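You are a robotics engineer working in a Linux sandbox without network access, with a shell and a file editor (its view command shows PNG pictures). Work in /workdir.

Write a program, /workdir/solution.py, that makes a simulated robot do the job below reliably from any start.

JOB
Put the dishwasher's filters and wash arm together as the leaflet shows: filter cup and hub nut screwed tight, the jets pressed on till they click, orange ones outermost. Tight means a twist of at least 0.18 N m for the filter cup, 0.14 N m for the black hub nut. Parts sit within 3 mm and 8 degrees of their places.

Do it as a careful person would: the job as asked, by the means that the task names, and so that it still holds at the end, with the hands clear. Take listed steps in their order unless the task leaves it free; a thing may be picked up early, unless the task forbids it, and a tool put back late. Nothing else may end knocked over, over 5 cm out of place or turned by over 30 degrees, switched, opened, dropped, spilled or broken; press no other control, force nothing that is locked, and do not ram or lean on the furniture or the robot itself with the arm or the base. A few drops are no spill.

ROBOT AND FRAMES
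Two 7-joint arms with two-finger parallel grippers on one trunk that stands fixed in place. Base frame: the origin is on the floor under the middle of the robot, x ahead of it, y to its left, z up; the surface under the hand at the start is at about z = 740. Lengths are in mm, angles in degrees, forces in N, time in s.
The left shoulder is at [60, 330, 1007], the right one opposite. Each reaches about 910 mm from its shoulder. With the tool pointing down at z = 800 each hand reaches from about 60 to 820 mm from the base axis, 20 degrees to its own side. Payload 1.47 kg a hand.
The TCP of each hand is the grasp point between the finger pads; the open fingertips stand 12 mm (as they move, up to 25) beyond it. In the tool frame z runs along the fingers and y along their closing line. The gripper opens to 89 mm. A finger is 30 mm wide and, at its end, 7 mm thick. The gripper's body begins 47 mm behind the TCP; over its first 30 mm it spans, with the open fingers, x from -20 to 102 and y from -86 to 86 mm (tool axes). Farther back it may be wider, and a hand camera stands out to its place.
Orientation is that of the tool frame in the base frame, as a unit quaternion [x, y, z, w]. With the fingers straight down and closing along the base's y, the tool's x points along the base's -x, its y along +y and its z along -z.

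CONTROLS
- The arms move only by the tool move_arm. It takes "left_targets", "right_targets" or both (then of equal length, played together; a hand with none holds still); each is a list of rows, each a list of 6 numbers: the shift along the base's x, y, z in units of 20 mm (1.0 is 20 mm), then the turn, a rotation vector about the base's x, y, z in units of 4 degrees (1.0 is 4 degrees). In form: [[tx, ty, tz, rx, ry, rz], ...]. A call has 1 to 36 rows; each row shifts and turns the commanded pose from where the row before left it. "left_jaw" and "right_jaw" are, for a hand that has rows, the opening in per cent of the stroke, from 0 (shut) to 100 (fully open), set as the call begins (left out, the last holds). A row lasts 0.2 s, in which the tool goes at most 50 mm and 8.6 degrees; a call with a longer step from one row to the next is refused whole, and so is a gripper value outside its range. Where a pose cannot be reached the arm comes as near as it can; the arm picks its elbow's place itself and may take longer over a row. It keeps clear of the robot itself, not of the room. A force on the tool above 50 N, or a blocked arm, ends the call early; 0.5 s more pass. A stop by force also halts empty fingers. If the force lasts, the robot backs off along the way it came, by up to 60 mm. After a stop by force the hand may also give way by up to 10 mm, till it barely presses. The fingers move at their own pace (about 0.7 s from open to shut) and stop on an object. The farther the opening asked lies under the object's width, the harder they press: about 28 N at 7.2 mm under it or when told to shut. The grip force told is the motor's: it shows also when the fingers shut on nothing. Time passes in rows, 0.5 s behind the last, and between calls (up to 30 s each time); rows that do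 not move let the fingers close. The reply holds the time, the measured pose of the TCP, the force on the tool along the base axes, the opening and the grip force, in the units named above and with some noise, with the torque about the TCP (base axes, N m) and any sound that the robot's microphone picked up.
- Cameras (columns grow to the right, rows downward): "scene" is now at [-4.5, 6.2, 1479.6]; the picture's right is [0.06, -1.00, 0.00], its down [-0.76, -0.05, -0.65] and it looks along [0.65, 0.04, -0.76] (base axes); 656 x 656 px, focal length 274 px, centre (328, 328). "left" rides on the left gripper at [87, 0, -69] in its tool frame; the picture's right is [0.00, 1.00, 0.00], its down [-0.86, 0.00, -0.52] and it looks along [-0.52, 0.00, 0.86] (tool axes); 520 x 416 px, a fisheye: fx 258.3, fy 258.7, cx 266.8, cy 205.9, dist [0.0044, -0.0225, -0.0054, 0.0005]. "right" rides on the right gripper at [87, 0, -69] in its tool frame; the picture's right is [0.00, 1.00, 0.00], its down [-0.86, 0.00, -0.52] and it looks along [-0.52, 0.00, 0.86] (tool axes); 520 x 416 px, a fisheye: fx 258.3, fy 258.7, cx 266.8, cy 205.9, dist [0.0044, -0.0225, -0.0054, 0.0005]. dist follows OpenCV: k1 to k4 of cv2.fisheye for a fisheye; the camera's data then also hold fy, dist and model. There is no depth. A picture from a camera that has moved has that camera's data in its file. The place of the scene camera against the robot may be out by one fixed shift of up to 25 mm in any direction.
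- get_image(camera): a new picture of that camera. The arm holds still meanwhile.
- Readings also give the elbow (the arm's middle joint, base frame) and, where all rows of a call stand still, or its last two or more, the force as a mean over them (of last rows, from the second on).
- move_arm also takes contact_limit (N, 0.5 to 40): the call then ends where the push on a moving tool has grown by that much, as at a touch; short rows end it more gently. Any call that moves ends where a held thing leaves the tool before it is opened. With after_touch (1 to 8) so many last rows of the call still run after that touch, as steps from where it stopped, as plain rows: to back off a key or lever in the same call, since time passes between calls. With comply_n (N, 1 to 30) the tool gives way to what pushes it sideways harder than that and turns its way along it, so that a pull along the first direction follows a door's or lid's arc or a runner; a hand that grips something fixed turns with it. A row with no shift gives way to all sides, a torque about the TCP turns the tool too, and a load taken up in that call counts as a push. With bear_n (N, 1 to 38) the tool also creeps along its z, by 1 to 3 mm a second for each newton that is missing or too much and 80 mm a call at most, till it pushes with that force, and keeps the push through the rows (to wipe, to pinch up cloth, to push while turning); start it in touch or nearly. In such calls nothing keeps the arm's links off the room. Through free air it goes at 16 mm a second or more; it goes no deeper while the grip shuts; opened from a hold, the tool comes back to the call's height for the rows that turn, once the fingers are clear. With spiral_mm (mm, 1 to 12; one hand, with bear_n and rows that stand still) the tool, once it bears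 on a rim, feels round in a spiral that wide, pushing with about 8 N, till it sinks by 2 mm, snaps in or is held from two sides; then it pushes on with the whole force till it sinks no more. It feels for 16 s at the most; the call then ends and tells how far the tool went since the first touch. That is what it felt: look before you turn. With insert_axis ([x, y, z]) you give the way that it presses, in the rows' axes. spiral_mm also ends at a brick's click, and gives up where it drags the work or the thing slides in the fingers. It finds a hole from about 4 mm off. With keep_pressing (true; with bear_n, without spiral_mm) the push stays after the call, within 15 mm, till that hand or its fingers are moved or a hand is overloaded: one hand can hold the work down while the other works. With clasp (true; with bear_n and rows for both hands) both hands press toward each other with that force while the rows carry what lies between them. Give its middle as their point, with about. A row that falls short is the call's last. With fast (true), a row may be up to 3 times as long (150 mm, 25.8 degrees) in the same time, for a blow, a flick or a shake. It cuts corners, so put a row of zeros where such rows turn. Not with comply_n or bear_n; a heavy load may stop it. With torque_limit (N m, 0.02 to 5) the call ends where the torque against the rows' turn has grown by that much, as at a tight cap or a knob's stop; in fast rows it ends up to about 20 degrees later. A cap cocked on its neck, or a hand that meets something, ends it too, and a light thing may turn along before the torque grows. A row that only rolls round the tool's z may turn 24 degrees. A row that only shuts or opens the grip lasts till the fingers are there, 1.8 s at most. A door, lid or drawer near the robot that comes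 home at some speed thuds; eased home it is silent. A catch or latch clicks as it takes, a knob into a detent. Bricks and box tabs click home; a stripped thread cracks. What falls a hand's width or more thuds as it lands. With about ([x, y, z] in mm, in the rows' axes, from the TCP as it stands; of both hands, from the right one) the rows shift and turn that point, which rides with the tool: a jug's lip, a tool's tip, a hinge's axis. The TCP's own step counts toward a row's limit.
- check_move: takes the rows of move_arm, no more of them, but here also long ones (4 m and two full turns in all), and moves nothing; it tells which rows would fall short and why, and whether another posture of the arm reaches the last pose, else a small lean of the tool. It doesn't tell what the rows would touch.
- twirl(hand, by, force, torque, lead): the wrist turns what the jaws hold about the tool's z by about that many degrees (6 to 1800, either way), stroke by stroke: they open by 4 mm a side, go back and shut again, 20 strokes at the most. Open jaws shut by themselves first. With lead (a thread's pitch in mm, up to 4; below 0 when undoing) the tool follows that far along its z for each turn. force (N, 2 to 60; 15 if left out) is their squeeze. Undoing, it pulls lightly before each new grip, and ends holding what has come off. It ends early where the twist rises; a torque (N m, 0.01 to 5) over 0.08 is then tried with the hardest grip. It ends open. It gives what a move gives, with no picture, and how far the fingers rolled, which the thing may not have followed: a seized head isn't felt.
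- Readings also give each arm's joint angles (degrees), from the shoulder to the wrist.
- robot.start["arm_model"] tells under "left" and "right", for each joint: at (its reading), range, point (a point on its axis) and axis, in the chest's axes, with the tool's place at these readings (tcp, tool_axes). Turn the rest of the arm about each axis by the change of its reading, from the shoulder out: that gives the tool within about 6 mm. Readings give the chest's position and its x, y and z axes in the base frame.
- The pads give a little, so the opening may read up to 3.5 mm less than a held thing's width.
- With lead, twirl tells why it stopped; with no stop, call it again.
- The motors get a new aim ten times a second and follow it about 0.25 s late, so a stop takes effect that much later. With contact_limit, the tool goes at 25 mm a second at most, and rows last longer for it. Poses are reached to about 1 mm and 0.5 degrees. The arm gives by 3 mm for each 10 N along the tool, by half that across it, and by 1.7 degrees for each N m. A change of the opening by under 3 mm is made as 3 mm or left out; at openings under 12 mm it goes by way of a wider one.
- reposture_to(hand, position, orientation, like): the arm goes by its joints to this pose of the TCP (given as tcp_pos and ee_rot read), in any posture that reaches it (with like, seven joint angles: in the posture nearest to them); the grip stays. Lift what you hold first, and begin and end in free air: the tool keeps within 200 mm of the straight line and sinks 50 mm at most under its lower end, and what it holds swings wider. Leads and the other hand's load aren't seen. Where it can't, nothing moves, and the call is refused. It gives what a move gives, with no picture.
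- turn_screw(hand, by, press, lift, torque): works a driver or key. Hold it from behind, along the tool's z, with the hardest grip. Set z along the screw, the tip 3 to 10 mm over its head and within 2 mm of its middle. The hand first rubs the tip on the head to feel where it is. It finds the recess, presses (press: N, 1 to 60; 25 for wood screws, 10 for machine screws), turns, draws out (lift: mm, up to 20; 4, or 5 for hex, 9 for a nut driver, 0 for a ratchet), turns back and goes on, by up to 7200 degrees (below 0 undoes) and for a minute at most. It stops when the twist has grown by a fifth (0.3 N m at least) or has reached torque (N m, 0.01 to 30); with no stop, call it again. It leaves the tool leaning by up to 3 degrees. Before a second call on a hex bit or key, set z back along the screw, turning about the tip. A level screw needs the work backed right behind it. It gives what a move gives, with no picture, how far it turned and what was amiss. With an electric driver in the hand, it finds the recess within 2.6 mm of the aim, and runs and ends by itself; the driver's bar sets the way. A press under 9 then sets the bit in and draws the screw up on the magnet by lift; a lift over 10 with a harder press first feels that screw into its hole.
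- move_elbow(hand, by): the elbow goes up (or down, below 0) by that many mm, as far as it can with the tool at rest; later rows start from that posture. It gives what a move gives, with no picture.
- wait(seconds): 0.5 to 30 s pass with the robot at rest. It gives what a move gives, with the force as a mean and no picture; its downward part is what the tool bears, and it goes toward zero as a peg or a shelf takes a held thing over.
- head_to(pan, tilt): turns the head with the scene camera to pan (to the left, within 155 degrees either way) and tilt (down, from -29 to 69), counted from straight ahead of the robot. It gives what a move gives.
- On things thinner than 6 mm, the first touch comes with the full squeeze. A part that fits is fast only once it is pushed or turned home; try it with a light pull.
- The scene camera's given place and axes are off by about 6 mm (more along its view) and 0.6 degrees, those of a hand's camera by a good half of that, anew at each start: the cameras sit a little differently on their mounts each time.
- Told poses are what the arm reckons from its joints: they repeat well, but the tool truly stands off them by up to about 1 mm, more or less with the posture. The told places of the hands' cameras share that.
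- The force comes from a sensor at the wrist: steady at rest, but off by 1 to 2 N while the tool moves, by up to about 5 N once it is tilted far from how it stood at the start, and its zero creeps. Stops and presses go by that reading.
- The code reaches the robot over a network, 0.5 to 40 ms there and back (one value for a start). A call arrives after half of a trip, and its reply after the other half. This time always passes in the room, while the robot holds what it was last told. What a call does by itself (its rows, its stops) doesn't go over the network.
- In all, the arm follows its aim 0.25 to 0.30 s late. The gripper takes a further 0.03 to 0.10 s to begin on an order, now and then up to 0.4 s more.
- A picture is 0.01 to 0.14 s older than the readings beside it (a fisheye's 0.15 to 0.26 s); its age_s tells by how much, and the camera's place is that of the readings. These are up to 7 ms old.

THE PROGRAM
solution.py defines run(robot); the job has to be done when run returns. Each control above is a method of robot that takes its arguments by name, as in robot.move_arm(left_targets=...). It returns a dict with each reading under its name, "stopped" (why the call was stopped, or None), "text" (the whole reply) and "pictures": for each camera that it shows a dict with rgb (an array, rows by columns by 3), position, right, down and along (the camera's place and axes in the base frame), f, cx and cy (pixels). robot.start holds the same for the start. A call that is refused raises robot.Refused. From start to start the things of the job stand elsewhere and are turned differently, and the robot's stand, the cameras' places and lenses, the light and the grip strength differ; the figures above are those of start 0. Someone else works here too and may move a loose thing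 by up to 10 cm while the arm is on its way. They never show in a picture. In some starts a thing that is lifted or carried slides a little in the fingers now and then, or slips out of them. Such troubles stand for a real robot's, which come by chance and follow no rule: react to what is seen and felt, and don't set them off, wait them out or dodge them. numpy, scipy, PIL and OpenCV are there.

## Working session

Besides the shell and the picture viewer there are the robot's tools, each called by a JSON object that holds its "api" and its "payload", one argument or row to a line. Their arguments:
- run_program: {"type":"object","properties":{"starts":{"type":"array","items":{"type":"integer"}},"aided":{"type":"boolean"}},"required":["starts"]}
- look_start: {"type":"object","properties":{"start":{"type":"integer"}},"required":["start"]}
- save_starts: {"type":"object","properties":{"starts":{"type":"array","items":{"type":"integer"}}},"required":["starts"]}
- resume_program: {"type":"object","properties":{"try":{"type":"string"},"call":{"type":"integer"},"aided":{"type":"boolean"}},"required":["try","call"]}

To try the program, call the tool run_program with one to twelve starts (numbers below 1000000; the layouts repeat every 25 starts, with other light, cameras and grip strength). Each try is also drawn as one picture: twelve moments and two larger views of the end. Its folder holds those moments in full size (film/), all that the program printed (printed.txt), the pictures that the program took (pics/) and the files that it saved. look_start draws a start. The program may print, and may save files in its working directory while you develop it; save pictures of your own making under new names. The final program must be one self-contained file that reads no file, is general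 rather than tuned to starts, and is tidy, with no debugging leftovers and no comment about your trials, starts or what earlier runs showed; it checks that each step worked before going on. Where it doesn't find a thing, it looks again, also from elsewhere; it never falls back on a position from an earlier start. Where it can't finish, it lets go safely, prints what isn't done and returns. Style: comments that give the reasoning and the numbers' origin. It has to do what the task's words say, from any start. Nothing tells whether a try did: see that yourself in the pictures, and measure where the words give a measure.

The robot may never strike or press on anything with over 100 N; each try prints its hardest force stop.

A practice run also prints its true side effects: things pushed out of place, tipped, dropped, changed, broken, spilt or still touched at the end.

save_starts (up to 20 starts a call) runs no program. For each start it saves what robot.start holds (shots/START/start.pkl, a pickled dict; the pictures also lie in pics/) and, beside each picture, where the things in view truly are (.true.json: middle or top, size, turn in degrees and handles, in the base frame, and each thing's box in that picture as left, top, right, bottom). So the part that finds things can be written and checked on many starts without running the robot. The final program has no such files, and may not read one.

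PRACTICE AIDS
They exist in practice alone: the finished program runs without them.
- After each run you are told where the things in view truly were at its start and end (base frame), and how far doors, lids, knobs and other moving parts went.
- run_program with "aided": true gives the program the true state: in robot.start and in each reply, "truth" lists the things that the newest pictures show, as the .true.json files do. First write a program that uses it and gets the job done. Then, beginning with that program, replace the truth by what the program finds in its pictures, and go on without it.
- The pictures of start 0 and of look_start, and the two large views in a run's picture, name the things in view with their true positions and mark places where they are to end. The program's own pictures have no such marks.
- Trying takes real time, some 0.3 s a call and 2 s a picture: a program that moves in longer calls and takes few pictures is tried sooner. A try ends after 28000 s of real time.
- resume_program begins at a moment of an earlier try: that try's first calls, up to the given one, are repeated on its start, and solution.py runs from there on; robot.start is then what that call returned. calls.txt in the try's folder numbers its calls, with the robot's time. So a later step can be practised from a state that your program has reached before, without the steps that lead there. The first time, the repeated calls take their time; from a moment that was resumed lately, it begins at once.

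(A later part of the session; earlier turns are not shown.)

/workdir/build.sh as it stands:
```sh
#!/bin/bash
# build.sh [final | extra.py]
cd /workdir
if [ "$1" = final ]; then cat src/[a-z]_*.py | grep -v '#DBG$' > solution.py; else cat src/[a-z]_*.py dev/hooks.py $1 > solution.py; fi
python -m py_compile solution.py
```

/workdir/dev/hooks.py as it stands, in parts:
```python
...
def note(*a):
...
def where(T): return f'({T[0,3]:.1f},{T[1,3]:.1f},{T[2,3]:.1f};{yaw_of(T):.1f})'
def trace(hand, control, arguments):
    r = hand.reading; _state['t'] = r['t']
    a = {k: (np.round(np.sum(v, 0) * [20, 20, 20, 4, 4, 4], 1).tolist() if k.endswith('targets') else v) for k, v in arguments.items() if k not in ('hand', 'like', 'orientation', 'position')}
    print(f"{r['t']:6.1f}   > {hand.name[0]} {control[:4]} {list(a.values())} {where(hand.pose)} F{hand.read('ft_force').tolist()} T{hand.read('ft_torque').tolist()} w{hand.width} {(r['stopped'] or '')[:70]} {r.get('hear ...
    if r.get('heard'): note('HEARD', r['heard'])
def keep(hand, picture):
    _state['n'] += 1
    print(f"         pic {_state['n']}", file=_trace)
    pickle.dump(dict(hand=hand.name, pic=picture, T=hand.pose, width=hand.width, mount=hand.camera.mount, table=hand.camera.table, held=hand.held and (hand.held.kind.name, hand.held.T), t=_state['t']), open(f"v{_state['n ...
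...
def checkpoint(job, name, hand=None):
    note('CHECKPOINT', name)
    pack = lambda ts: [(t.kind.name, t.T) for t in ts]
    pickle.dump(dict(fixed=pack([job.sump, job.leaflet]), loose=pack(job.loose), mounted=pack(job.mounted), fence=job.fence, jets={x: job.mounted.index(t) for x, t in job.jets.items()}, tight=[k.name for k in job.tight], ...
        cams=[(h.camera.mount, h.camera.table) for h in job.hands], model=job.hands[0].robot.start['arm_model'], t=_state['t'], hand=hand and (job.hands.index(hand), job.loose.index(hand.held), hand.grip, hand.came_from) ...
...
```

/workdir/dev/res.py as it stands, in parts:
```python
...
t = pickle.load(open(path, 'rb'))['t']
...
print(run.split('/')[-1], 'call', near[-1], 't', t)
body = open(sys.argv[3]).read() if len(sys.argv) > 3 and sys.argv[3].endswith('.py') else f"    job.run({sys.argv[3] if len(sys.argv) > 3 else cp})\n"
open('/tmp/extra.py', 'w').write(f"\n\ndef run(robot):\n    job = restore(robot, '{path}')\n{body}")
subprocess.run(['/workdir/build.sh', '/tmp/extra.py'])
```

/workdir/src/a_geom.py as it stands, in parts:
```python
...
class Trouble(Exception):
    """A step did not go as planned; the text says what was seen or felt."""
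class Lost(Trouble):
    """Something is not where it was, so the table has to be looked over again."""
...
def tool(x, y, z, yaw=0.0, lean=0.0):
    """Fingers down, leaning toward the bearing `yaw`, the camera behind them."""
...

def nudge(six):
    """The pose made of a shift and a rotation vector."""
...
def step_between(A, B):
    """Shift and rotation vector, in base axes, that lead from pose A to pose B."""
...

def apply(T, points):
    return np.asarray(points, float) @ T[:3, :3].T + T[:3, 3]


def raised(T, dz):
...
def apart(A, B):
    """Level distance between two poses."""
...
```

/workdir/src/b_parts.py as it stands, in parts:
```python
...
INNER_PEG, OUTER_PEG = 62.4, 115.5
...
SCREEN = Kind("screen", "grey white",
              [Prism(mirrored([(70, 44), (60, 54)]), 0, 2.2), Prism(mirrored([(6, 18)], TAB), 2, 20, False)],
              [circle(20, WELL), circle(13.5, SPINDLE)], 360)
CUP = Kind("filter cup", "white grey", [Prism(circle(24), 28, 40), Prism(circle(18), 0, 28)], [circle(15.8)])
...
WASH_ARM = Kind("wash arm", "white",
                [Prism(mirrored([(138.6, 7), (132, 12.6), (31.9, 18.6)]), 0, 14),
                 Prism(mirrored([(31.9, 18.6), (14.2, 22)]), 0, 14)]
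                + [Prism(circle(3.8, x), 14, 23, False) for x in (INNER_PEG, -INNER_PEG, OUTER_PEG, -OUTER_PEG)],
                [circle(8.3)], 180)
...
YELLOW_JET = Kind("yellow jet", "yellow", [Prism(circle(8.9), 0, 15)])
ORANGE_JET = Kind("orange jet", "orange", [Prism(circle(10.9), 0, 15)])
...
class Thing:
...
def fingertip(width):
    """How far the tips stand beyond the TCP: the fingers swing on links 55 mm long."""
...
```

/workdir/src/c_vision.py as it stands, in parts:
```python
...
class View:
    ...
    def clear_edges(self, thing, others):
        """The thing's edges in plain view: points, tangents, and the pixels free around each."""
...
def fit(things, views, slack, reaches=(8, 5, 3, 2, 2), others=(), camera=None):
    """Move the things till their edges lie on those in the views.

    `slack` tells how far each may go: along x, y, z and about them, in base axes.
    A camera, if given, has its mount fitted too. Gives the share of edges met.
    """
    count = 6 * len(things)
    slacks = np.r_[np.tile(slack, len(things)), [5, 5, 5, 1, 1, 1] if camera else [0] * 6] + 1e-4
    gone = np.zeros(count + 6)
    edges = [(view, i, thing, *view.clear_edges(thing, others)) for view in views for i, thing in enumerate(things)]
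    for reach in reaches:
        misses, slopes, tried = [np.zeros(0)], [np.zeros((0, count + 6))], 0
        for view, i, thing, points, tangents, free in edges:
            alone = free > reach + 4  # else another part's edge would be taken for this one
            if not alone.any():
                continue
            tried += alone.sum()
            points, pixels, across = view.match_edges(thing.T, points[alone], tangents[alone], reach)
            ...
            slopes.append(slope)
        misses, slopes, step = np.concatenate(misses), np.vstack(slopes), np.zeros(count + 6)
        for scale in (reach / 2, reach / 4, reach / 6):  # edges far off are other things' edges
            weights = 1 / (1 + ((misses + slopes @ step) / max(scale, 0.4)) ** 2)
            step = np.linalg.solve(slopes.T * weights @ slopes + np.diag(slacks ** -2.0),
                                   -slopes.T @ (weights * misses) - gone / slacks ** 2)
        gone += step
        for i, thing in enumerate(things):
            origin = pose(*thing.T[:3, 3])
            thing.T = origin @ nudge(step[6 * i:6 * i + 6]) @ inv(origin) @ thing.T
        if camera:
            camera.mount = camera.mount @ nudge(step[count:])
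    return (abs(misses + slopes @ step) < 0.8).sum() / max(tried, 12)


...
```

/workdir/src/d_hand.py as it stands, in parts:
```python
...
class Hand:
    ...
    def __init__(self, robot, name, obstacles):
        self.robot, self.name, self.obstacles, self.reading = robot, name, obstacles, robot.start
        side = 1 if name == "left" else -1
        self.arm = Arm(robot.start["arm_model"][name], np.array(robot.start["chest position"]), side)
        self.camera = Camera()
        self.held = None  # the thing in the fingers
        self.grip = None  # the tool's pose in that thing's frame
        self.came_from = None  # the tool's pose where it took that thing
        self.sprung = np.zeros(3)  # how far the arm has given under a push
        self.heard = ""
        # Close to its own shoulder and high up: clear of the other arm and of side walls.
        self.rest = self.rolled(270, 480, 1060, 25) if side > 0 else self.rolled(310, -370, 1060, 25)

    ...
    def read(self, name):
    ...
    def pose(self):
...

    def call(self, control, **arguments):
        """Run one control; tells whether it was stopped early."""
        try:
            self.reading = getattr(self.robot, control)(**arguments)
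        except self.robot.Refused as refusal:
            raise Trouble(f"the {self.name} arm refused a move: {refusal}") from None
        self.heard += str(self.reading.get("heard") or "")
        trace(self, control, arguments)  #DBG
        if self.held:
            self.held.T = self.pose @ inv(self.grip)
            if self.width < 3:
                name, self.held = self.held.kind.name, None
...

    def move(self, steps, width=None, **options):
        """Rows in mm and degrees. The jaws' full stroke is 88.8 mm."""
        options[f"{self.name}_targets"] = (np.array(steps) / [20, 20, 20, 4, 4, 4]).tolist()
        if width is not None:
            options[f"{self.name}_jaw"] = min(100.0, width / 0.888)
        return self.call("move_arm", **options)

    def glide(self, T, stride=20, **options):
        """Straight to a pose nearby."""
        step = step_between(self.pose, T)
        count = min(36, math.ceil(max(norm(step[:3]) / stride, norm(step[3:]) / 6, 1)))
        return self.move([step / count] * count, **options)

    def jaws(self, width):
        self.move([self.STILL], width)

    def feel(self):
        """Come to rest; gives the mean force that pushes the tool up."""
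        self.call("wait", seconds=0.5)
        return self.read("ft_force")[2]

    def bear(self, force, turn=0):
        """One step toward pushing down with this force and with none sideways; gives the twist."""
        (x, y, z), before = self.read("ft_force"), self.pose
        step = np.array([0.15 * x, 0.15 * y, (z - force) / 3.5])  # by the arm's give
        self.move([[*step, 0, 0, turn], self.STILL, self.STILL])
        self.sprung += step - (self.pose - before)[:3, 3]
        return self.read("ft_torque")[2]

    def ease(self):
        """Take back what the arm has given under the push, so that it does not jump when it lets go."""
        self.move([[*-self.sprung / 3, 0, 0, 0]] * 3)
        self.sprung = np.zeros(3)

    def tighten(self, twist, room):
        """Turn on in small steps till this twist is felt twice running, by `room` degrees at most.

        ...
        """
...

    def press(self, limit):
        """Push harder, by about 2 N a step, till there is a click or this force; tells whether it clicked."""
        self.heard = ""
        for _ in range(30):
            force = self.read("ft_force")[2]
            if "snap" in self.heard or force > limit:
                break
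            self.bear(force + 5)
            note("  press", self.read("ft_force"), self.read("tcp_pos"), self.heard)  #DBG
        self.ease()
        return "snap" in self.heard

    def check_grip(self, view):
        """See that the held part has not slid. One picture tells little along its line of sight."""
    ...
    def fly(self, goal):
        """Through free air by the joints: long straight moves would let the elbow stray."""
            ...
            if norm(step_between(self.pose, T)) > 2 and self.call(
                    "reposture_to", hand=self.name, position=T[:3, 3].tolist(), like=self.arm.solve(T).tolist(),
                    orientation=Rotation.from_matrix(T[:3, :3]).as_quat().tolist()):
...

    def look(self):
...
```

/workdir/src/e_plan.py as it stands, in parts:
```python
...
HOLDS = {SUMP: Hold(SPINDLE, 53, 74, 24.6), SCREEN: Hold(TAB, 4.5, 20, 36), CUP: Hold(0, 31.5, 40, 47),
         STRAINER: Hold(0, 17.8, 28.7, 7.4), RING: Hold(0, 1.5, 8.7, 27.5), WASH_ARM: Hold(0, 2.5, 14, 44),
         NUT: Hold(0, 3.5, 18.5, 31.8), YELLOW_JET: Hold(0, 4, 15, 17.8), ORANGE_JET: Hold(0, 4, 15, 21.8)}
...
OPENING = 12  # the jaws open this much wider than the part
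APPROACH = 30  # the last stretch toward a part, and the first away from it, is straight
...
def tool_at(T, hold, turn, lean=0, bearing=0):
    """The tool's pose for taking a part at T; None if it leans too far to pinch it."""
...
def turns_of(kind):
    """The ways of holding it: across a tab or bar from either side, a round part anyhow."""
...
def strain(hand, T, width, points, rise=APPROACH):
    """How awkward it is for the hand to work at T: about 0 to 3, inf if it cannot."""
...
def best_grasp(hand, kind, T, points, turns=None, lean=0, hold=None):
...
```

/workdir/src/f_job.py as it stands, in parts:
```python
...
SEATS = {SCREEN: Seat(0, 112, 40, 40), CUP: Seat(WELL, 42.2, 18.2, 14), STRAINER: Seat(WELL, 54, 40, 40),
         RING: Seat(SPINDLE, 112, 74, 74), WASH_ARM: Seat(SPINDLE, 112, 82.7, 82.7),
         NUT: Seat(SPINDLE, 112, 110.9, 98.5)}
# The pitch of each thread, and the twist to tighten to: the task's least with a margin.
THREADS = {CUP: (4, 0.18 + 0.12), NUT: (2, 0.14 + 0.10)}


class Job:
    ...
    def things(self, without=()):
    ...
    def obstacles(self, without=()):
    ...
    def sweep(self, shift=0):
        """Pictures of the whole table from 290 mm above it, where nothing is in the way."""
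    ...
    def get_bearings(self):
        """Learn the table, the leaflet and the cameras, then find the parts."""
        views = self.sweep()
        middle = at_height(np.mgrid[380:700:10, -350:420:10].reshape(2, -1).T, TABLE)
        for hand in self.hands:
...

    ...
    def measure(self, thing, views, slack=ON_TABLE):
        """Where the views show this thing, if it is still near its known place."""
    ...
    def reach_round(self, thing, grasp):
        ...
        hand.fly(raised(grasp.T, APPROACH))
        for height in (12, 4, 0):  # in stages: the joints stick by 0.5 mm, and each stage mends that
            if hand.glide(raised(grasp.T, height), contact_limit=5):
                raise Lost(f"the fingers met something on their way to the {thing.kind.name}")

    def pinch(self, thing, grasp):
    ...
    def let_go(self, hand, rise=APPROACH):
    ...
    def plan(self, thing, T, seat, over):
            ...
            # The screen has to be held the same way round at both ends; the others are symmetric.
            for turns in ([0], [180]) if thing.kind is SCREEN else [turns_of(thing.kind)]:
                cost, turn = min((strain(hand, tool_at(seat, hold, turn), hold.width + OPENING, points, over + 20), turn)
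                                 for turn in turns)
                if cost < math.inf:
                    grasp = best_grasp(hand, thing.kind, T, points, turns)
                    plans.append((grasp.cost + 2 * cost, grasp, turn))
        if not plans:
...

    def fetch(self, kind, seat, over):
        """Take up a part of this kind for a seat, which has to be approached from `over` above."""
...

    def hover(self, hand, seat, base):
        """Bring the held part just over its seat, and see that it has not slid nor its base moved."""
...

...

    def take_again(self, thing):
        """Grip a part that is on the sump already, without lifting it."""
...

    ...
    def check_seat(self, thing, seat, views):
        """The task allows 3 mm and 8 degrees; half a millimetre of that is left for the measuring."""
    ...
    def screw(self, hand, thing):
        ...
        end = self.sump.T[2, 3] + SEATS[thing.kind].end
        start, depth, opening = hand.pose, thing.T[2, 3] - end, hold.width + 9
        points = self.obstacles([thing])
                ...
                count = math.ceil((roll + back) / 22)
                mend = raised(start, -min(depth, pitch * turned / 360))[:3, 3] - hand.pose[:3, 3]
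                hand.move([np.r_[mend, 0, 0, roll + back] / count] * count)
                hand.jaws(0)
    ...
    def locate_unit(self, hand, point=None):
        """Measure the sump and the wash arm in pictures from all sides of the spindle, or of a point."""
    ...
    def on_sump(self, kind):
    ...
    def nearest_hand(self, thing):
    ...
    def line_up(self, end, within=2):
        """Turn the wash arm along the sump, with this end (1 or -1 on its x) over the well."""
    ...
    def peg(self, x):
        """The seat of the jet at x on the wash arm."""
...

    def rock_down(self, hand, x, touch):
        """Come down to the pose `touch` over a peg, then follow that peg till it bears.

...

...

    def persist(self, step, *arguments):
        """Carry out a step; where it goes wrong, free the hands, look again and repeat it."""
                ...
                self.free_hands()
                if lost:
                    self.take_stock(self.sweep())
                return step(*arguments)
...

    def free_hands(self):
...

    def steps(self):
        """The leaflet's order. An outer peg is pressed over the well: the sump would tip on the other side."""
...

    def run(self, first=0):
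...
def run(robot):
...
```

```bash
cd /workdir && python - <<'EOF'
p='src/d_hand.py'
s=open(p).read()
s=s.replace("        self.sprung = np.zeros(3)  # how far the arm has given under a push\n","        self.aim = self.pose  # what the arm was last told; it misses that by 0.3 mm, anew each time\n")
a=s.index("    def move(self, steps")
b=s.index("    def jaws(self")
s=s[:a]+'''    def move(self, steps, width=None, **options):
        """Rows in mm and degrees. The jaws' full stroke is 88.8 mm."""
        options[f"{self.name}_targets"] = (np.array(steps) / [20, 20, 20, 4, 4, 4]).tolist()
        if width is not None:
            options[f"{self.name}_jaw"] = min(100.0, width / 0.888)
        return self.call("move_arm", functools.reduce(stepped, steps, self.aim), **options)

    def glide(self, T, stride=20, **options):
        """Straight to a pose nearby."""
        step = step_between(self.aim, T)
        count = min(36, math.ceil(max(norm(step[:3]) / stride, norm(step[3:]) / 6, 1)))
        return self.move([step / count] * count, **options)

'''+s[b:]
s=s.replace('''    def call(self, control, **arguments):
        """Run one control; tells whether it was stopped early."""''','''    def call(self, control, aim, **arguments):
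        """Run one control that leads to `aim`; tells whether it was stopped early."""''')
s=s.replace('''        self.heard += str''','''        self.aim = self.pose if self.reading["stopped"] else aim
        self.heard += str''')
s=s.replace('self.call("wait", seconds=0.5)','self.call("wait", self.aim, seconds=0.5)')
s=s.replace('"reposture_to", hand=self.name,','"reposture_to", T, hand=self.name,')
a=s.index("    def bear(self")
b=s.index("    def tighten(self")
s=s[:a]+'''    def bear(self, force, turn=0):
        """One step toward pushing down with this force and with none sideways; gives the twist."""
        x, y, z = self.read("ft_force")  # the arm gives by about 0.15 mm/N sideways and 0.3 along
        self.move([[0.15 * x, 0.15 * y, 0.3 * (z - force), 0, 0, turn], self.STILL, self.STILL])
        return self.read("ft_torque")[2]

    def ease(self):
        """Take back what the arm has given under a push, so that it does not jump when it lets go."""
        self.glide(self.pose, stride=4)

'''+s[b:]
s=s.replace('''        """Push harder, by about 2 N a step, till there is a click or this force; tells whether it clicked."""
        self.heard = ""
        for _ in range(30):
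            force = self.read("ft_force")[2]
            if "snap" in self.heard or force > limit:
                break
            self.bear(force + 5)
            note("  press", self.read("ft_force"), self.read("tcp_pos"), self.heard)  #DBG
        self.ease()
''','''        """Push harder, by about 2 N a step, till there is a click or this force; tells whether it clicked."""
        for _ in range(30):
            force = self.read("ft_force")[2]
            if "snap" in self.heard or force > limit:
                break
            self.bear(force + 5)
            trace_press(self)  #DBG
''')
open(p,'w').write(s)

p='src/a_geom.py'
s=open(p).read()
s=s.replace('''def apply(T, points):''','''def stepped(T, step):
    """The pose that such a step leads to."""
    origin = pose(*T[:3, 3])
    return origin @ nudge(step) @ inv(origin) @ T


def apply(T, points):''')
open(p,'w').write(s)
p='src/c_vision.py'
s=open(p).read()
s=s.replace('''            origin = pose(*thing.T[:3, 3])
            thing.T = origin @ nudge(step[6 * i:6 * i + 6]) @ inv(origin) @ thing.T
''','''            thing.T = stepped(thing.T, step[6 * i:6 * i + 6])
''')
s=s.replace("*view.clear_edges(thing, others))","*view.clear_edges(thing, [t for t in others if t.kind is not thing.kind or apart(t.T, thing.T) > 15]))") if False else s
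open(p,'w').write(s)

p='src/f_job.py'
s=open(p).read()
s=s.replace('''        for height in (12, 4, 0):  # in stages: the joints stick by 0.5 mm, and each stage mends that
            if hand.glide(raised(grasp.T, height), contact_limit=5):
                raise Lost(f"the fingers met something on their way to the {thing.kind.name}")
''','''        if hand.glide(grasp.T, stride=5, contact_limit=5):
            raise Lost(f"the fingers met something on their way to the {thing.kind.name}")
''')
a=s.index("    def hover(self")
b=s.index("    def take_again(self")
s=s[:a]+'''    def hover(self, hand, T):
        """Bring the held part 6 mm over T, and see that it has not slid nor the unit been moved."""
        hand.fly(raised(T, 24) @ hand.grip)
        if hand.glide(raised(T, 6) @ hand.grip, stride=5, contact_limit=4):
            raise Trouble(f"the {hand.held.kind.name} touched too early")
        view = hand.look()
        hand.check_grip(view)
        base = self.on_sump(WASH_ARM) or self.on_sump(SCREEN) or self.sump
        share = fit([Thing(base.kind, base.T)], [view], [2, 2, 1, 0, 0, 1], (4, 3, 2), self.things([base]))
        note("  base", base.kind.name, share)  #DBG
        if share < 0.3:
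            raise Trouble(f"the {base.kind.name} has moved")

    def set_on(self, kind):
        """Bring a part onto its seat, or onto the start of its thread, and keep hold of it."""
        seat = SEATS[kind]
        hand, thing = self.fetch(kind, self.sump.T @ pose(seat.x, 0, seat.end), seat.over - seat.end)
        rest, fall = self.sump.T @ pose(seat.x, 0, seat.rest), seat.over - seat.rest
        self.hover(hand, raised(rest, fall))
        goal = rest @ hand.grip
        hand.glide(raised(goal, -3), stride=2.5, contact_limit=4)
        short = hand.pose[2, 3] - goal[2, 3]
        note("  seated", kind.name, "short", short, "off", step_between(goal, hand.pose), "F", hand.read("ft_force"))  #DBG
        if short > 2:
            hand.glide(raised(goal, fall + 24), stride=5)
            raise Trouble(f"the {kind.name} stopped {short:.0f} mm above its seat")
        self.loose.remove(thing)
        self.mounted.append(thing)
        hand.held, thing.T = None, rest
        return hand

'''+s[b:]
a=s.index("    def rock_down(self")
b=s.index("    def persist(self")
s=s[:a]+'''    def rocked(self, x, tilt):
        """How the wash arm moves when the peg at x is pushed down."""
        hub = self.on_sump(WASH_ARM).T @ pose(z=7)
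        return hub @ pose(pitch=np.sign(x) * tilt) @ inv(hub)

    def rock_down(self, hand, x, touch):
        """Come down to the pose `touch` over a peg, then follow that peg till it bears."""
        hand.heard = ""
        for tilt in range(PLAY + 4):
            if hand.glide(self.rocked(x, tilt) @ touch, stride=3, contact_limit=6) or hand.feel() > 2.5:
                note("  rock", tilt, hand.read("ft_force"))  #DBG
                return
        hand.glide(raised(touch, APPROACH), stride=5)
        raise Trouble("the peg is not where it was")

    def start_jet(self, kind, x):
        """Set a jet on a peg, and press it as hard as the grip allows: it slides from 21 N on."""
        hand, thing = self.fetch(kind, self.peg(x), 9)
        self.hover(hand, raised(self.peg(x), 9))
        checkpoint(self, f"press{x:.0f}", hand)  #DBG
        touch = raised(self.peg(x), 7.5) @ hand.grip
        self.rock_down(hand, x, touch)
        hand.press(9)
        # By now a jet that has found its peg stands at most 0.6 mm above this pose, one on its rim 2 mm.
        proud = (hand.pose - self.rocked(x, PLAY) @ touch)[2, 3]
        note("  proud", proud, hand.read("ft_force"))  #DBG
        clicked = proud < 1.3 and hand.press(18)
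        hand.ease()
        if proud >= 1.3:
            hand.glide(raised(touch, APPROACH), stride=5)
            raise Trouble(f"the {kind.name} missed its peg")
        self.loose.remove(thing)
        self.mounted.append(thing)
        self.jets[x], thing.T = thing, raised(self.peg(x), 0 if clicked else 4)
        self.let_go(hand)
        return clicked

    def drive_jet(self, hand, x):
        """Press on a jet's top with the shut fingertips."""
        jet, points = self.jets[x], self.obstacles([self.jets[x]])
        top = self.peg(x) @ pose(z=(jet.T - self.peg(x))[2, 3] + HOLDS[jet.kind].top + fingertip(0))
        touch = min((top @ tool(0, 0, 0, turn) for turn in range(0, 360, 30)),
                    key=lambda T: strain(hand, raised(T, -5), 0, points))
        hand.jaws(0)
        hand.fly(raised(touch, APPROACH))
        self.rock_down(hand, x, touch)
        clicked = hand.press(36)
        hand.ease()
        hand.glide(raised(hand.pose, APPROACH), stride=5)
        hand.jaws(40)
        jet.T = self.peg(x) if clicked else jet.T
        return clicked

    def press_jet(self, kind, x):
        """Press a jet onto the wash arm's peg at x till it clicks, and see that it sits."""
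        self.line_up(np.sign(x) if kind is ORANGE_JET else -1, 10)
        clicked = x not in self.jets and self.start_jet(kind, x)
        jet = self.jets[x]
        hand = self.nearest_hand(jet)
        for last in (False, True):
            views = self.locate_unit(hand, self.peg(x)[:3, 3])
            jet.T = self.measure(jet, views, [2, 2, 4, 5, 5, 0])
            # Short of its click a jet stands 3 mm high.
            if (clicked or last) and (jet.T - self.peg(x))[2, 3] < 1.2:
                return self.check_seat(jet, self.peg(x), views)
            clicked = not last and self.drive_jet(hand, x)
        raise Trouble(f"the {kind.name} does not go home")

'''+s[b:]
s=s.replace('''THREADS = {CUP''','''THREADS = {CUP''').replace('''0.14 + 0.10)}
''','''0.14 + 0.10)}
PLAY = 5  # the wash arm rocks by this angle on its hub, which takes an outer peg 10 mm down
''')
s=s.replace('''            for turns in ([0], [180]) if thing.kind is SCREEN else [turns_of(thing.kind)]:
                cost, turn = min((strain(hand, tool_at(seat, hold, turn), hold.width + OPENING, points, over + 20), turn)
                                 for turn in turns)
                if cost < math.inf:
                    grasp = best_grasp(hand, thing.kind, T, points, turns)
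''','''            # A jet is pinched across the wash arm: else it could cock and spin the arm away.
            for turns in ([0], [180]) if thing.kind is SCREEN else [turns_of(thing.kind if thing.kind in SEATS else WASH_ARM)]:
                cost, turn = min((strain(hand, tool_at(seat, hold, turn), hold.width + OPENING, points, over + 20), turn)
                                 for turn in turns)
                if cost < math.inf:
                    grasp = best_grasp(hand, thing.kind, T, points, turns if thing.kind is SCREEN else None)
''')
s=s.replace("hand.move([np.r_[mend, 0, 0, roll + back] / count] * count)","hand.move([np.r_[mend, 0, 0, roll + back] / count] * count)").replace("[:3, 3] - hand.pose[:3, 3]\n                hand.move","[:3, 3] - hand.aim[:3, 3]\n                hand.move")
s=s.replace("start, depth, opening = hand.pose,","start, depth, opening = hand.aim,")
open(p,'w').write(s)
p='dev/hooks.py'
s=open(p).read()
s=s.replace("def keep(","def trace_press(h): print('         press', h.read('ft_force'), h.read('tcp_pos'), h.heard, file=_trace)\ndef keep(")
s=s.replace("{where(hand.pose)} F","{where(hand.pose)} e{(hand.pose - hand.aim)[:3, 3].round(1).tolist()} F")
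open(p,'w').write(s)
EOF
cat > /tmp/body.py <<'EOF'
    hand = job.active; arm = job.on_sump(WASH_ARM)
    hand.glide(raised(hand.pose, 25))
    job.free_hands()
    ys = [t for t in job.mounted if t.kind is YELLOW_JET]
    job.jets = {-INNER_PEG: ys[0], INNER_PEG: ys[1]}
    for x in (-INNER_PEG, INNER_PEG):
        job.locate_unit(hand, job.peg(x)[:3, 3])
        job.jets[x].T = raised(job.peg(x), 8)
        note('EXP', job.drive_jet(hand, x))
        try:
            job.press_jet(YELLOW_JET, x)
        except Trouble as t:
            note('EXP', t)
    job.run(9)
EOF
python dev/res.py 025 press-116 /tmp/body.py
```

```text
025_start8 call ['803', '1054.0', 's', 'wait'] t 1054.0
```

{"api": "resume_program", "payload": {
  "try": "025_start8",
  "call": 804
}}

```text
start 8: the program ran to its end; ended at 1535 s after 368 calls; force stops 0; side effects: none; picture: runs/029_start8/film.png
truly, at the start (base frame, mm): dishwasher sump middle [469.0, -7.0, 796.0], turned 143.0 degrees; steel filter screen middle [489.0, 233.0, 750.0], turned -106.0 degrees; blue strainer middle [655.0, 44.0, 754.0], turned 30.0 degrees; green bearing ring middle [752.0, 309.0, 744.0], turned -174.0 degrees; white wash arm middle [633.0, -201.0, 751.0], turned -88.0 degrees; filter cup middle [576.0, 366.0, 760.0], turned 111.0 degrees; black hub nut middle [715.0, -183.0, 749.0], turned -39.0 degrees; yellow jet middle [550.0, -320.0, 747.0], turned 55.0 degrees; yellow jet middle [449.0, -183.0, 747.0], turned 86.0 degrees; orange jet middle [340.0, -204.0, 747.0], turned 9.0 degrees; orange jet middle [552.0, -160.0, 747.0], turned 130.0 degrees
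truly, at the end (base frame, mm): dishwasher sump middle [469.0, -6.0, 796.0], turned 143.0 degrees; steel filter screen middle [479.0, -13.0, 790.0], turned 143.0 degrees; blue strainer middle [508.0, -35.0, 794.0], turned 144.0 degrees; white wash arm middle [466.0, -4.0, 834.0], turned 143.0 degrees; filter cup middle [508.0, -36.0, 774.0], turned -137.0 degrees; black hub nut middle [466.0, -4.0, 848.0], turned 127.0 degrees; yellow jet middle [440.0, 4.0, 846.0], turned 151.0 degrees; yellow jet middle [513.0, -46.0, 849.0], turned 57.0 degrees; orange jet middle [373.0, 66.0, 845.0], turned -127.0 degrees; orange jet middle [559.0, -74.0, 844.0], turned -14.0 degrees; leaflet middle [865.0, 46.0, 873.0], turned -90.0 degrees
```

```bash
cd /workdir && grep -v "measure screen\|  sump" runs/029_start8/log.txt | cut -c1-150
```

```text
1074.1   arm (466.5,-5.1,822.6;144.3) [-0.45  0.41 -0.15  0.49 -0.41  1.67]
1089.0   rock 4 [0.9 0.4 2.7]
1121.6 EXP False
1133.6   arm (466.6,-5.0,822.9;139.9) [ 0.12  0.14  0.45  0.12 -0.03 -4.41]
1133.6   measure yellow jet 3 0.28 (517.7,-43.9,840.7;140.0) change [ 3.08  1.04 -4.08 -1.79  3.56  0.03]
1133.6 EXP the yellow jet is not where it was
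1145.9   arm (466.2,-4.4,822.6;139.9) [-0.6   0.72 -0.68 -0.24  0.13 -0.14]
1164.7   rock 5 [0.3 0.  2.6]
1191.1 EXP False
1208.3   arm (466.5,-4.0,823.1;134.3) [ 0.21 -0.33  0.41  0.7  -0.7  -5.79]
1208.3   measure yellow jet 3 0.27 (424.5,43.5,841.5;134.3) change [ 1.47  2.74 -3.61  0.39  0.26 -0.04]
1208.3 EXP the yellow jet is not where it was
1208.3 CHECKPOINT 9
1208.3 fetch orange jet right turn 0
1228.1   arm (467.1,-5.2,822.8;134.2) [ 1.44 -1.24  0.05 -0.43  0.54  0.03]
1239.6   measure orange jet 3 0.88 (340.2,-204.2,739.3;-24.7) change [ 0.2   0.11 -0.51 -0.   -0.   -9.64]
1248.8   measure orange jet 1 0.82 (339.8,-203.3,739.3;95.3) change [-0.44  0.92 -0.   -0.   -0.    0.01]
1251.0   taken orange jet width 22.10 off [ 0.02 -0.   -0.28]
1252.0   inhand orange jet 0.78 across 0.56 [-1.35  0.31  0.74] [ 0.62 -0.01 -0.04]
1258.8   inhand orange jet 0.80 across 0.77 [-1.2   0.4   0.31] [ 0.56  0.91 -0.04]
1258.8   base wash arm 0.77
1258.8 CHECKPOINT press-116
1270.3   rock 5 [0.4 0.4 3.3]
1275.1   proud 0.38 [-0.6  0.8  9.6]
1299.2   arm (466.7,-5.0,822.6;136.9) [-0.69  0.33  0.13  0.04  0.07  3.13]
1299.2   measure orange jet 3 0.86 (550.9,-84.0,839.5;136.9) change [-0.36 -0.19 -0.81  1.46  0.41 -0.02]
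1315.8   rock 4 [ 0.3 -0.2  3.2]
1327.7 HEARD snap
1343.3   arm (466.6,-4.8,822.7;138.9) [ 0.05  0.25  0.09  0.52 -0.53  1.97]
1343.3   measure orange jet 3 0.89 (553.7,-80.8,836.6;138.9) change [-0.01 -0.21  0.07  0.96 -0.78  0.01]
1343.3   measure orange jet 3 0.86 (553.7,-80.8,836.5;139.1) change [-0.02 -0.   -0.11 -0.07  0.1   0.16]
1343.3   CHECK orange jet [-0.12  0.18 -0.04 -1.11 -0.07  0.17]
1343.3 CHECKPOINT 10
1367.7   arm (466.9,-5.1,823.2;-37.2) [-0.44  0.45  0.   -0.57  0.28  0.29]
1367.7 fetch orange jet right turn 0
1378.5   arm (466.4,-4.6,823.7;-37.3) [ 0.11 -0.59  0.77 -0.34  0.44  0.11]
1390.9   measure orange jet 3 0.92 (553.0,-160.6,739.3;94.1) change [-0.22 -0.18 -0.7  -0.   -0.   11.  ]
1401.0   measure orange jet 1 0.80 (552.7,-160.2,739.3;94.1) change [-0.25  0.39 -0.   -0.   -0.   -0.02]
1403.0   taken orange jet width 22.10 off [-0.48 -0.    0.24]
1404.0   inhand orange jet 0.80 across 0.54 [-1.38  0.34  0.85] [ 0.3  -0.03 -0.02]
1414.2   inhand orange jet 0.68 across 0.24 [-1.11  0.1   0.85] [-0.22 -0.27  0.02]
1414.2   base wash arm 0.79
1414.2 CHECKPOINT press116
1427.3   rock 6 [0.4 0.5 4.5]
1430.8   proud -1.38 [-0.3  0.7  9.1]
1454.0   arm (467.1,-5.2,822.5;-34.7) [ 0.72  0.05 -1.15  0.19 -0.47  2.41]
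1454.0   measure orange jet 3 0.76 (562.2,-71.0,841.1;-34.7) change [ 0.   -0.36  0.34  1.5   0.89 -0.02]
1473.6   rock 5 [-0.4  1.2  5.1]
1493.7 HEARD snap
1509.0   arm (466.7,-4.8,822.6;-31.1) [-0.51  0.09 -0.03 -0.12  0.03  3.63]
1509.0   measure orange jet 3 0.77 (565.4,-64.5,836.5;-31.0) change [-0.34 -0.43 -0.39  1.32  1.06  0.01]
1509.0   measure orange jet 3 0.75 (565.5,-64.4,836.6;-31.1) change [ 0.07  0.    0.17 -0.16 -0.02 -0.03]
1509.0   CHECK orange jet [-0.01 -0.49 -0.24  0.45  1.49  0.02]
1509.0 CHECKPOINT 11
1534.6   arm (467.0,-4.9,823.0;-37.2) [-0.19  0.6   0.27  0.34  0.48 -0.04]
```

```bash
cd /workdir && python - <<'EOF'
p='src/f_job.py'
s=open(p).read()
a=s.index("    def steps(self):")
s=s[:a]+'''    def park(self):
        for hand in self.hands:
            hand.fly(hand.rest)

    def steps(self):
        """The leaflet's order."""
        return [("find the parts", self.get_bearings), ("place the sump", self.ready_sump),
                *[(f"mount the {kind.name}", self.mount, kind) for kind in SEATS],
                ("press on the first yellow jet", self.press_jet, YELLOW_JET, -INNER_PEG),
                ("press on the second yellow jet", self.press_jet, YELLOW_JET, INNER_PEG),
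                ("press on the first orange jet", self.press_jet, ORANGE_JET, -OUTER_PEG),
                ("press on the second orange jet", self.press_jet, ORANGE_JET, OUTER_PEG),
                ("turn the wash arm along the sump", self.line_up, 1)]

    def run(self, steps):
        try:
            while steps:
                checkpoint(self, f"{13 - len(steps)}")  #DBG
                self.persist(*steps[0][1:])
                steps.pop(0)
            print("The unit is put together.")
        except Trouble as trouble:
            print(f"Giving up, as {trouble}. Still to do: {', '.join(step[0] for step in steps)}.")
        try:
            self.persist(self.park)
        except Trouble as trouble:
            print(f"The hands are not parked, as {trouble}.")


def run(robot):
    job = Job(robot)
    job.run(job.steps())
'''
s=s.replace('''        views = self.sweep()
        middle =''','''        views, self.sump, self.loose = self.sweep(), None, []
        middle =''')
s=s.replace('''                if lost:
                    self.take_stock''','''                if lost and step != self.park:
                    self.take_stock''')
open(p,'w').write(s)
p='dev/hooks.py'
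s=open(p).read()
s=s.replace("    note('CHECKPOINT', name)\n","    note('CHECKPOINT', name)\n    if not job.sump: return\n")
s=s.replace("pack = lambda ts: [(t.kind.name, t.T) for t in ts]","pack = lambda ts: [(t.kind.name, t.T) for t in ts if t]")
open(p,'w').write(s)
s=open('dev/res.py').read()
s=s.replace('''f"    job.run({sys.argv[3] if len(sys.argv) > 3 else cp})\\n"''','''f"    job.run(job.steps()[{sys.argv[3] if len(sys.argv) > 3 else cp}:])\\n"''')
open('dev/res.py','w').write(s)
EOF
./build.sh
```

```text
(no output)
```

{"api": "run_program", "payload": {
  "starts": [0,1,2,3,4,14]
}}

```text
start 0: the program ran to its end; ended at 1586 s after 1173 calls; force stops 0; side effects: none; picture: runs/030_start0/film.png
truly, at the start (base frame, mm): dishwasher sump middle [713.0, 226.0, 796.0], turned -43.0 degrees; steel filter screen middle [521.0, 57.0, 750.0], turned 90.0 degrees; blue strainer middle [523.0, 276.0, 754.0], turned -102.0 degrees; green bearing ring middle [718.0, 418.0, 744.0], turned 93.0 degrees; white wash arm middle [730.0, -116.0, 751.0], turned 75.0 degrees; filter cup middle [652.0, 430.0, 760.0], turned -138.0 degrees; black hub nut middle [715.0, -399.0, 749.0], turned 3.0 degrees; yellow jet middle [592.0, -76.0, 747.0], turned 127.0 degrees; yellow jet middle [633.0, 2.0, 747.0], turned -44.0 degrees; orange jet middle [593.0, -171.0, 747.0], turned -9.0 degrees; orange jet middle [615.0, -257.0, 747.0], turned 164.0 degrees
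truly, at the end (base frame, mm): dishwasher sump middle [695.0, 269.0, 796.0], turned 79.0 degrees; steel filter screen middle [693.0, 258.0, 790.0], turned 79.0 degrees; blue strainer middle [686.0, 222.0, 794.0], turned -101.0 degrees; white wash arm middle [696.0, 273.0, 834.0], turned 77.0 degrees; filter cup middle [686.0, 221.0, 774.0], turned -90.0 degrees; black hub nut middle [696.0, 272.0, 848.0], turned 137.0 degrees; yellow jet middle [710.0, 333.0, 844.0], turned -174.0 degrees; yellow jet middle [682.0, 212.0, 844.0], turned -4.0 degrees; orange jet middle [593.0, -171.0, 747.0], turned -9.0 degrees; orange jet middle [442.0, -60.0, 748.0], turned 171.0 degrees
Trying again: the screen has slid in the fingers.
Trying again: the screen is no longer in the fingers.
Trying again: the orange jet is no longer in the fingers.
Trying again: the orange jet missed its peg.
Trying again: the orange jet is no longer in the fingers.
Trying again: the orange jet has slid in the fingers.
Giving up, as it went wrong too often. Still to do: press on the first orange jet, press on the second orange jet, turn the wash arm along the sump.

start 1: the program ran to its end; ended at 1262 s after 937 calls; force stops 0; side effects: none; picture: runs/030_start1/film.png
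truly, at the start (base frame, mm): dishwasher sump middle [656.0, 77.0, 796.0], turned 16.0 degrees; steel filter screen middle [568.0, 389.0, 750.0], turned 138.0 degrees; blue strainer middle [745.0, 298.0, 754.0], turned -147.0 degrees; green bearing ring middle [709.0, 397.0, 744.0], turned 89.0 degrees; white wash arm middle [704.0, -190.0, 751.0], turned -95.0 degrees; filter cup middle [673.0, 520.0, 760.0], turned -100.0 degrees; black hub nut middle [437.0, -195.0, 749.0], turned -50.0 degrees; yellow jet middle [432.0, 153.0, 747.0], turned 89.0 degrees; yellow jet middle [620.0, 223.0, 747.0], turned -97.0 degrees; orange jet middle [493.0, 242.0, 747.0], turned -74.0 degrees; orange jet middle [510.0, -43.0, 747.0], turned 88.0 degrees
truly, at the end (base frame, mm): dishwasher sump middle [639.0, 101.0, 796.0], turned 45.0 degrees; steel filter screen middle [630.0, 92.0, 790.0], turned 45.0 degrees; blue strainer middle [604.0, 67.0, 794.0], turned -135.0 degrees; white wash arm middle [641.0, 103.0, 834.0], turned -135.0 degrees; filter cup middle [604.0, 66.0, 774.0], turned -103.0 degrees; black hub nut middle [641.0, 103.0, 848.0], turned 89.0 degrees; yellow jet middle [685.0, 147.0, 844.0], turned -89.0 degrees; yellow jet middle [598.0, 59.0, 845.0], turned 169.0 degrees; orange jet middle [723.0, 186.0, 845.0], turned 95.0 degrees; orange jet middle [560.0, 21.0, 844.0], turned -101.0 degrees
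The unit is put together.

start 2: the program ran to its end; ended at 1388 s after 1033 calls; force stops 0; side effects: none; picture: runs/030_start2/film.png
truly, at the start (base frame, mm): dishwasher sump middle [623.0, 63.0, 796.0], turned -1.0 degrees; steel filter screen middle [477.0, 232.0, 750.0], turned 34.0 degrees; blue strainer middle [610.0, 207.0, 754.0], turned 43.0 degrees; green bearing ring middle [704.0, 336.0, 744.0], turned 78.0 degrees; white wash arm middle [584.0, -304.0, 751.0], turned -34.0 degrees; filter cup middle [518.0, 457.0, 760.0], turned -3.0 degrees; black hub nut middle [356.0, -166.0, 749.0], turned 27.0 degrees; yellow jet middle [499.0, 66.0, 747.0], turned 171.0 degrees; yellow jet middle [663.0, -87.0, 747.0], turned -83.0 degrees; orange jet middle [553.0, -46.0, 747.0], turned 22.0 degrees; orange jet middle [458.0, -168.0, 747.0], turned 117.0 degrees
truly, at the end (base frame, mm): dishwasher sump middle [410.0, 13.0, 796.0], turned 118.0 degrees; steel filter screen middle [416.0, 3.0, 790.0], turned 119.0 degrees; blue strainer middle [434.0, -29.0, 794.0], turned -60.0 degrees; white wash arm middle [409.0, 17.0, 834.0], turned 118.0 degrees; filter cup middle [433.0, -29.0, 774.0], turned 77.0 degrees; black hub nut middle [409.0, 16.0, 848.0], turned 135.0 degrees; yellow jet middle [379.0, 71.0, 845.0], turned -95.0 degrees; yellow jet middle [438.0, -38.0, 845.0], turned 127.0 degrees; orange jet middle [354.0, 119.0, 844.0], turned -46.0 degrees; orange jet middle [464.0, -85.0, 845.0], turned -30.0 degrees
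Trying again: the strainer stopped 12 mm above its seat.
Trying again: the wash arm stopped 16 mm above its seat.
The unit is put together.

start 3: the program ran to its end; ended at 813 s after 590 calls; force stops 0; side effects: none; picture: runs/030_start3/film.png
truly, at the start (base frame, mm): dishwasher sump middle [713.0, -43.0, 796.0], turned -78.0 degrees; steel filter screen middle [595.0, 235.0, 750.0], turned 110.0 degrees; blue strainer middle [706.0, 478.0, 754.0], turned -127.0 degrees; green bearing ring middle [525.0, 118.0, 744.0], turned -4.0 degrees; white wash arm middle [849.0, -327.0, 751.0], turned -50.0 degrees; filter cup middle [586.0, 429.0, 760.0], turned -157.0 degrees; black hub nut middle [596.0, -157.0, 749.0], turned 170.0 degrees; yellow jet middle [551.0, -358.0, 747.0], turned 136.0 degrees; yellow jet middle [672.0, 115.0, 747.0], turned -54.0 degrees; orange jet middle [417.0, -62.0, 747.0], turned -123.0 degrees; orange jet middle [504.0, -223.0, 747.0], turned 56.0 degrees
truly, at the end (base frame, mm): dishwasher sump middle [612.0, -25.0, 796.0], turned -48.0 degrees; steel filter screen middle [604.0, -16.0, 790.0], turned -49.0 degrees; blue strainer middle [710.0, 478.0, 755.0], turned -129.0 degrees; green bearing ring middle [525.0, 118.0, 744.0], turned -4.0 degrees; white wash arm middle [849.0, -327.0, 751.0], turned -50.0 degrees; filter cup middle [579.0, 11.0, 774.0], turned 28.0 degrees; black hub nut middle [596.0, -157.0, 749.0], turned 170.0 degrees; yellow jet middle [551.0, -358.0, 747.0], turned 136.0 degrees; yellow jet middle [672.0, 115.0, 747.0], turned -54.0 degrees; orange jet middle [417.0, -62.0, 747.0], turned -123.0 degrees; orange jet middle [504.0, -223.0, 747.0], turned 56.0 degrees
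Trying again: the screen stopped 33 mm above its seat.
Trying again: the filter cup is not where it was.
Trying again: the strainer stopped 13 mm above its seat.
Trying again: the strainer stopped 13 mm above its seat.
Trying again: the strainer stopped 13 mm above its seat.
Trying again: the strainer stopped 12 mm above its seat.
Giving up, as it went wrong too often. Still to do: mount the strainer, mount the bearing ring, mount the wash arm, mount the hub nut, press on the first yellow jet, press on the second yellow jet, press on the first orange jet, press on the second orange jet, turn the wash arm along the sump.

start 4: the program ran to its end; ended at 3 s after 1 calls; force stops 0; side effects: none; picture: runs/030_start4/film.png
truly, at the start (base frame, mm): dishwasher sump middle [580.0, 18.0, 796.0], turned 105.0 degrees; steel filter screen middle [721.0, 312.0, 750.0], turned 94.0 degrees; blue strainer middle [484.0, 431.0, 754.0], turned -26.0 degrees; green bearing ring middle [752.0, 101.0, 744.0], turned -91.0 degrees; white wash arm middle [820.0, -283.0, 751.0], turned 105.0 degrees; filter cup middle [694.0, 479.0, 760.0], turned 60.0 degrees; black hub nut middle [613.0, -245.0, 749.0], turned 134.0 degrees; yellow jet middle [621.0, 208.0, 747.0], turned 60.0 degrees; yellow jet middle [719.0, -209.0, 747.0], turned -32.0 degrees; orange jet middle [696.0, 137.0, 747.0], turned 77.0 degrees; orange jet middle [489.0, -153.0, 747.0], turned 98.0 degrees
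truly, at the end (base frame, mm): dishwasher sump middle [580.0, 18.0, 796.0], turned 105.0 degrees; steel filter screen middle [721.0, 312.0, 750.0], turned 94.0 degrees; blue strainer middle [484.0, 431.0, 754.0], turned -26.0 degrees; green bearing ring middle [752.0, 101.0, 744.0], turned -91.0 degrees; white wash arm middle [820.0, -283.0, 751.0], turned 105.0 degrees; filter cup middle [694.0, 479.0, 760.0], turned 60.0 degrees; black hub nut middle [613.0, -245.0, 749.0], turned 134.0 degrees; yellow jet middle [621.0, 208.0, 747.0], turned 60.0 degrees; yellow jet middle [719.0, -209.0, 747.0], turned -32.0 degrees; orange jet middle [696.0, 137.0, 747.0], turned 77.0 degrees; orange jet middle [489.0, -153.0, 747.0], turned 98.0 degrees
Trying again: the right hand has no clear way to [ 310. -370. 1060.].
Trying again: the right hand has no clear way to [ 310. -370. 1060.].
Trying again: the right hand has no clear way to [ 310. -370. 1060.].
Trying again: the right hand has no clear way to [ 310. -370. 1060.].
Giving up, as it went wrong too often. Still to do: find the parts, place the sump, mount the screen, mount the filter cup, mount the strainer, mount the bearing ring, mount the wash arm, mount the hub nut, press on the first yellow jet, press on the second yellow jet, press on the first orange jet, press on the second orange jet, turn the wash arm along the sump.
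Trying again: the right hand has no clear way to [ 310. -370. 1060.].
Trying again: the right hand has no clear way to [ 310. -370. 1060.].
Trying again: the right hand has no clear way to [ 310. -370. 1060.].
Trying again: the right hand has no clear way to [ 310. -370. 1060.].
The hands are not parked, as it went wrong too often.

start 14: the program ran to its end; ended at 1320 s after 977 calls; force stops 0; side effects: none; picture: runs/030_start14/film.png
truly, at the start (base frame, mm): dishwasher sump middle [454.0, -38.0, 796.0], turned 5.0 degrees; steel filter screen middle [470.0, 248.0, 750.0], turned -90.0 degrees; blue strainer middle [698.0, 375.0, 754.0], turned 71.0 degrees; green bearing ring middle [726.0, 66.0, 744.0], turned -53.0 degrees; white wash arm middle [700.0, -184.0, 751.0], turned -104.0 degrees; filter cup middle [715.0, 143.0, 760.0], turned -109.0 degrees; black hub nut middle [464.0, -379.0, 749.0], turned 65.0 degrees; yellow jet middle [613.0, -239.0, 747.0], turned -25.0 degrees; yellow jet middle [577.0, -74.0, 747.0], turned 171.0 degrees; orange jet middle [564.0, -452.0, 747.0], turned 127.0 degrees; orange jet middle [470.0, -330.0, 747.0], turned 80.0 degrees
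truly, at the end (base frame, mm): dishwasher sump middle [454.0, -25.0, 796.0], turned 36.0 degrees; steel filter screen middle [444.0, -32.0, 790.0], turned 36.0 degrees; blue strainer middle [414.0, -54.0, 794.0], turned 36.0 degrees; white wash arm middle [457.0, -23.0, 834.0], turned 35.0 degrees; filter cup middle [415.0, -53.0, 774.0], turned -87.0 degrees; black hub nut middle [457.0, -23.0, 848.0], turned 132.0 degrees; yellow jet middle [406.0, -58.0, 844.0], turned 109.0 degrees; yellow jet middle [510.0, 14.0, 850.0], turned -76.0 degrees; orange jet middle [564.0, -452.0, 747.0], turned 127.0 degrees; orange jet middle [470.0, -330.0, 747.0], turned 80.0 degrees
Trying again: the yellow jet is not where it was.
Trying again: the yellow jet is not where it was.
Trying again: the yellow jet is not where it was.
Trying again: the yellow jet is not where it was.
Giving up, as it went wrong too often. Still to do: press on the second yellow jet, press on the first orange jet, press on the second orange jet, turn the wash arm along the sump.
```

```bash
cd /workdir; ls runs | tail -6
```

```text
030_start0
030_start1
030_start14
030_start2
030_start3
030_start4
```

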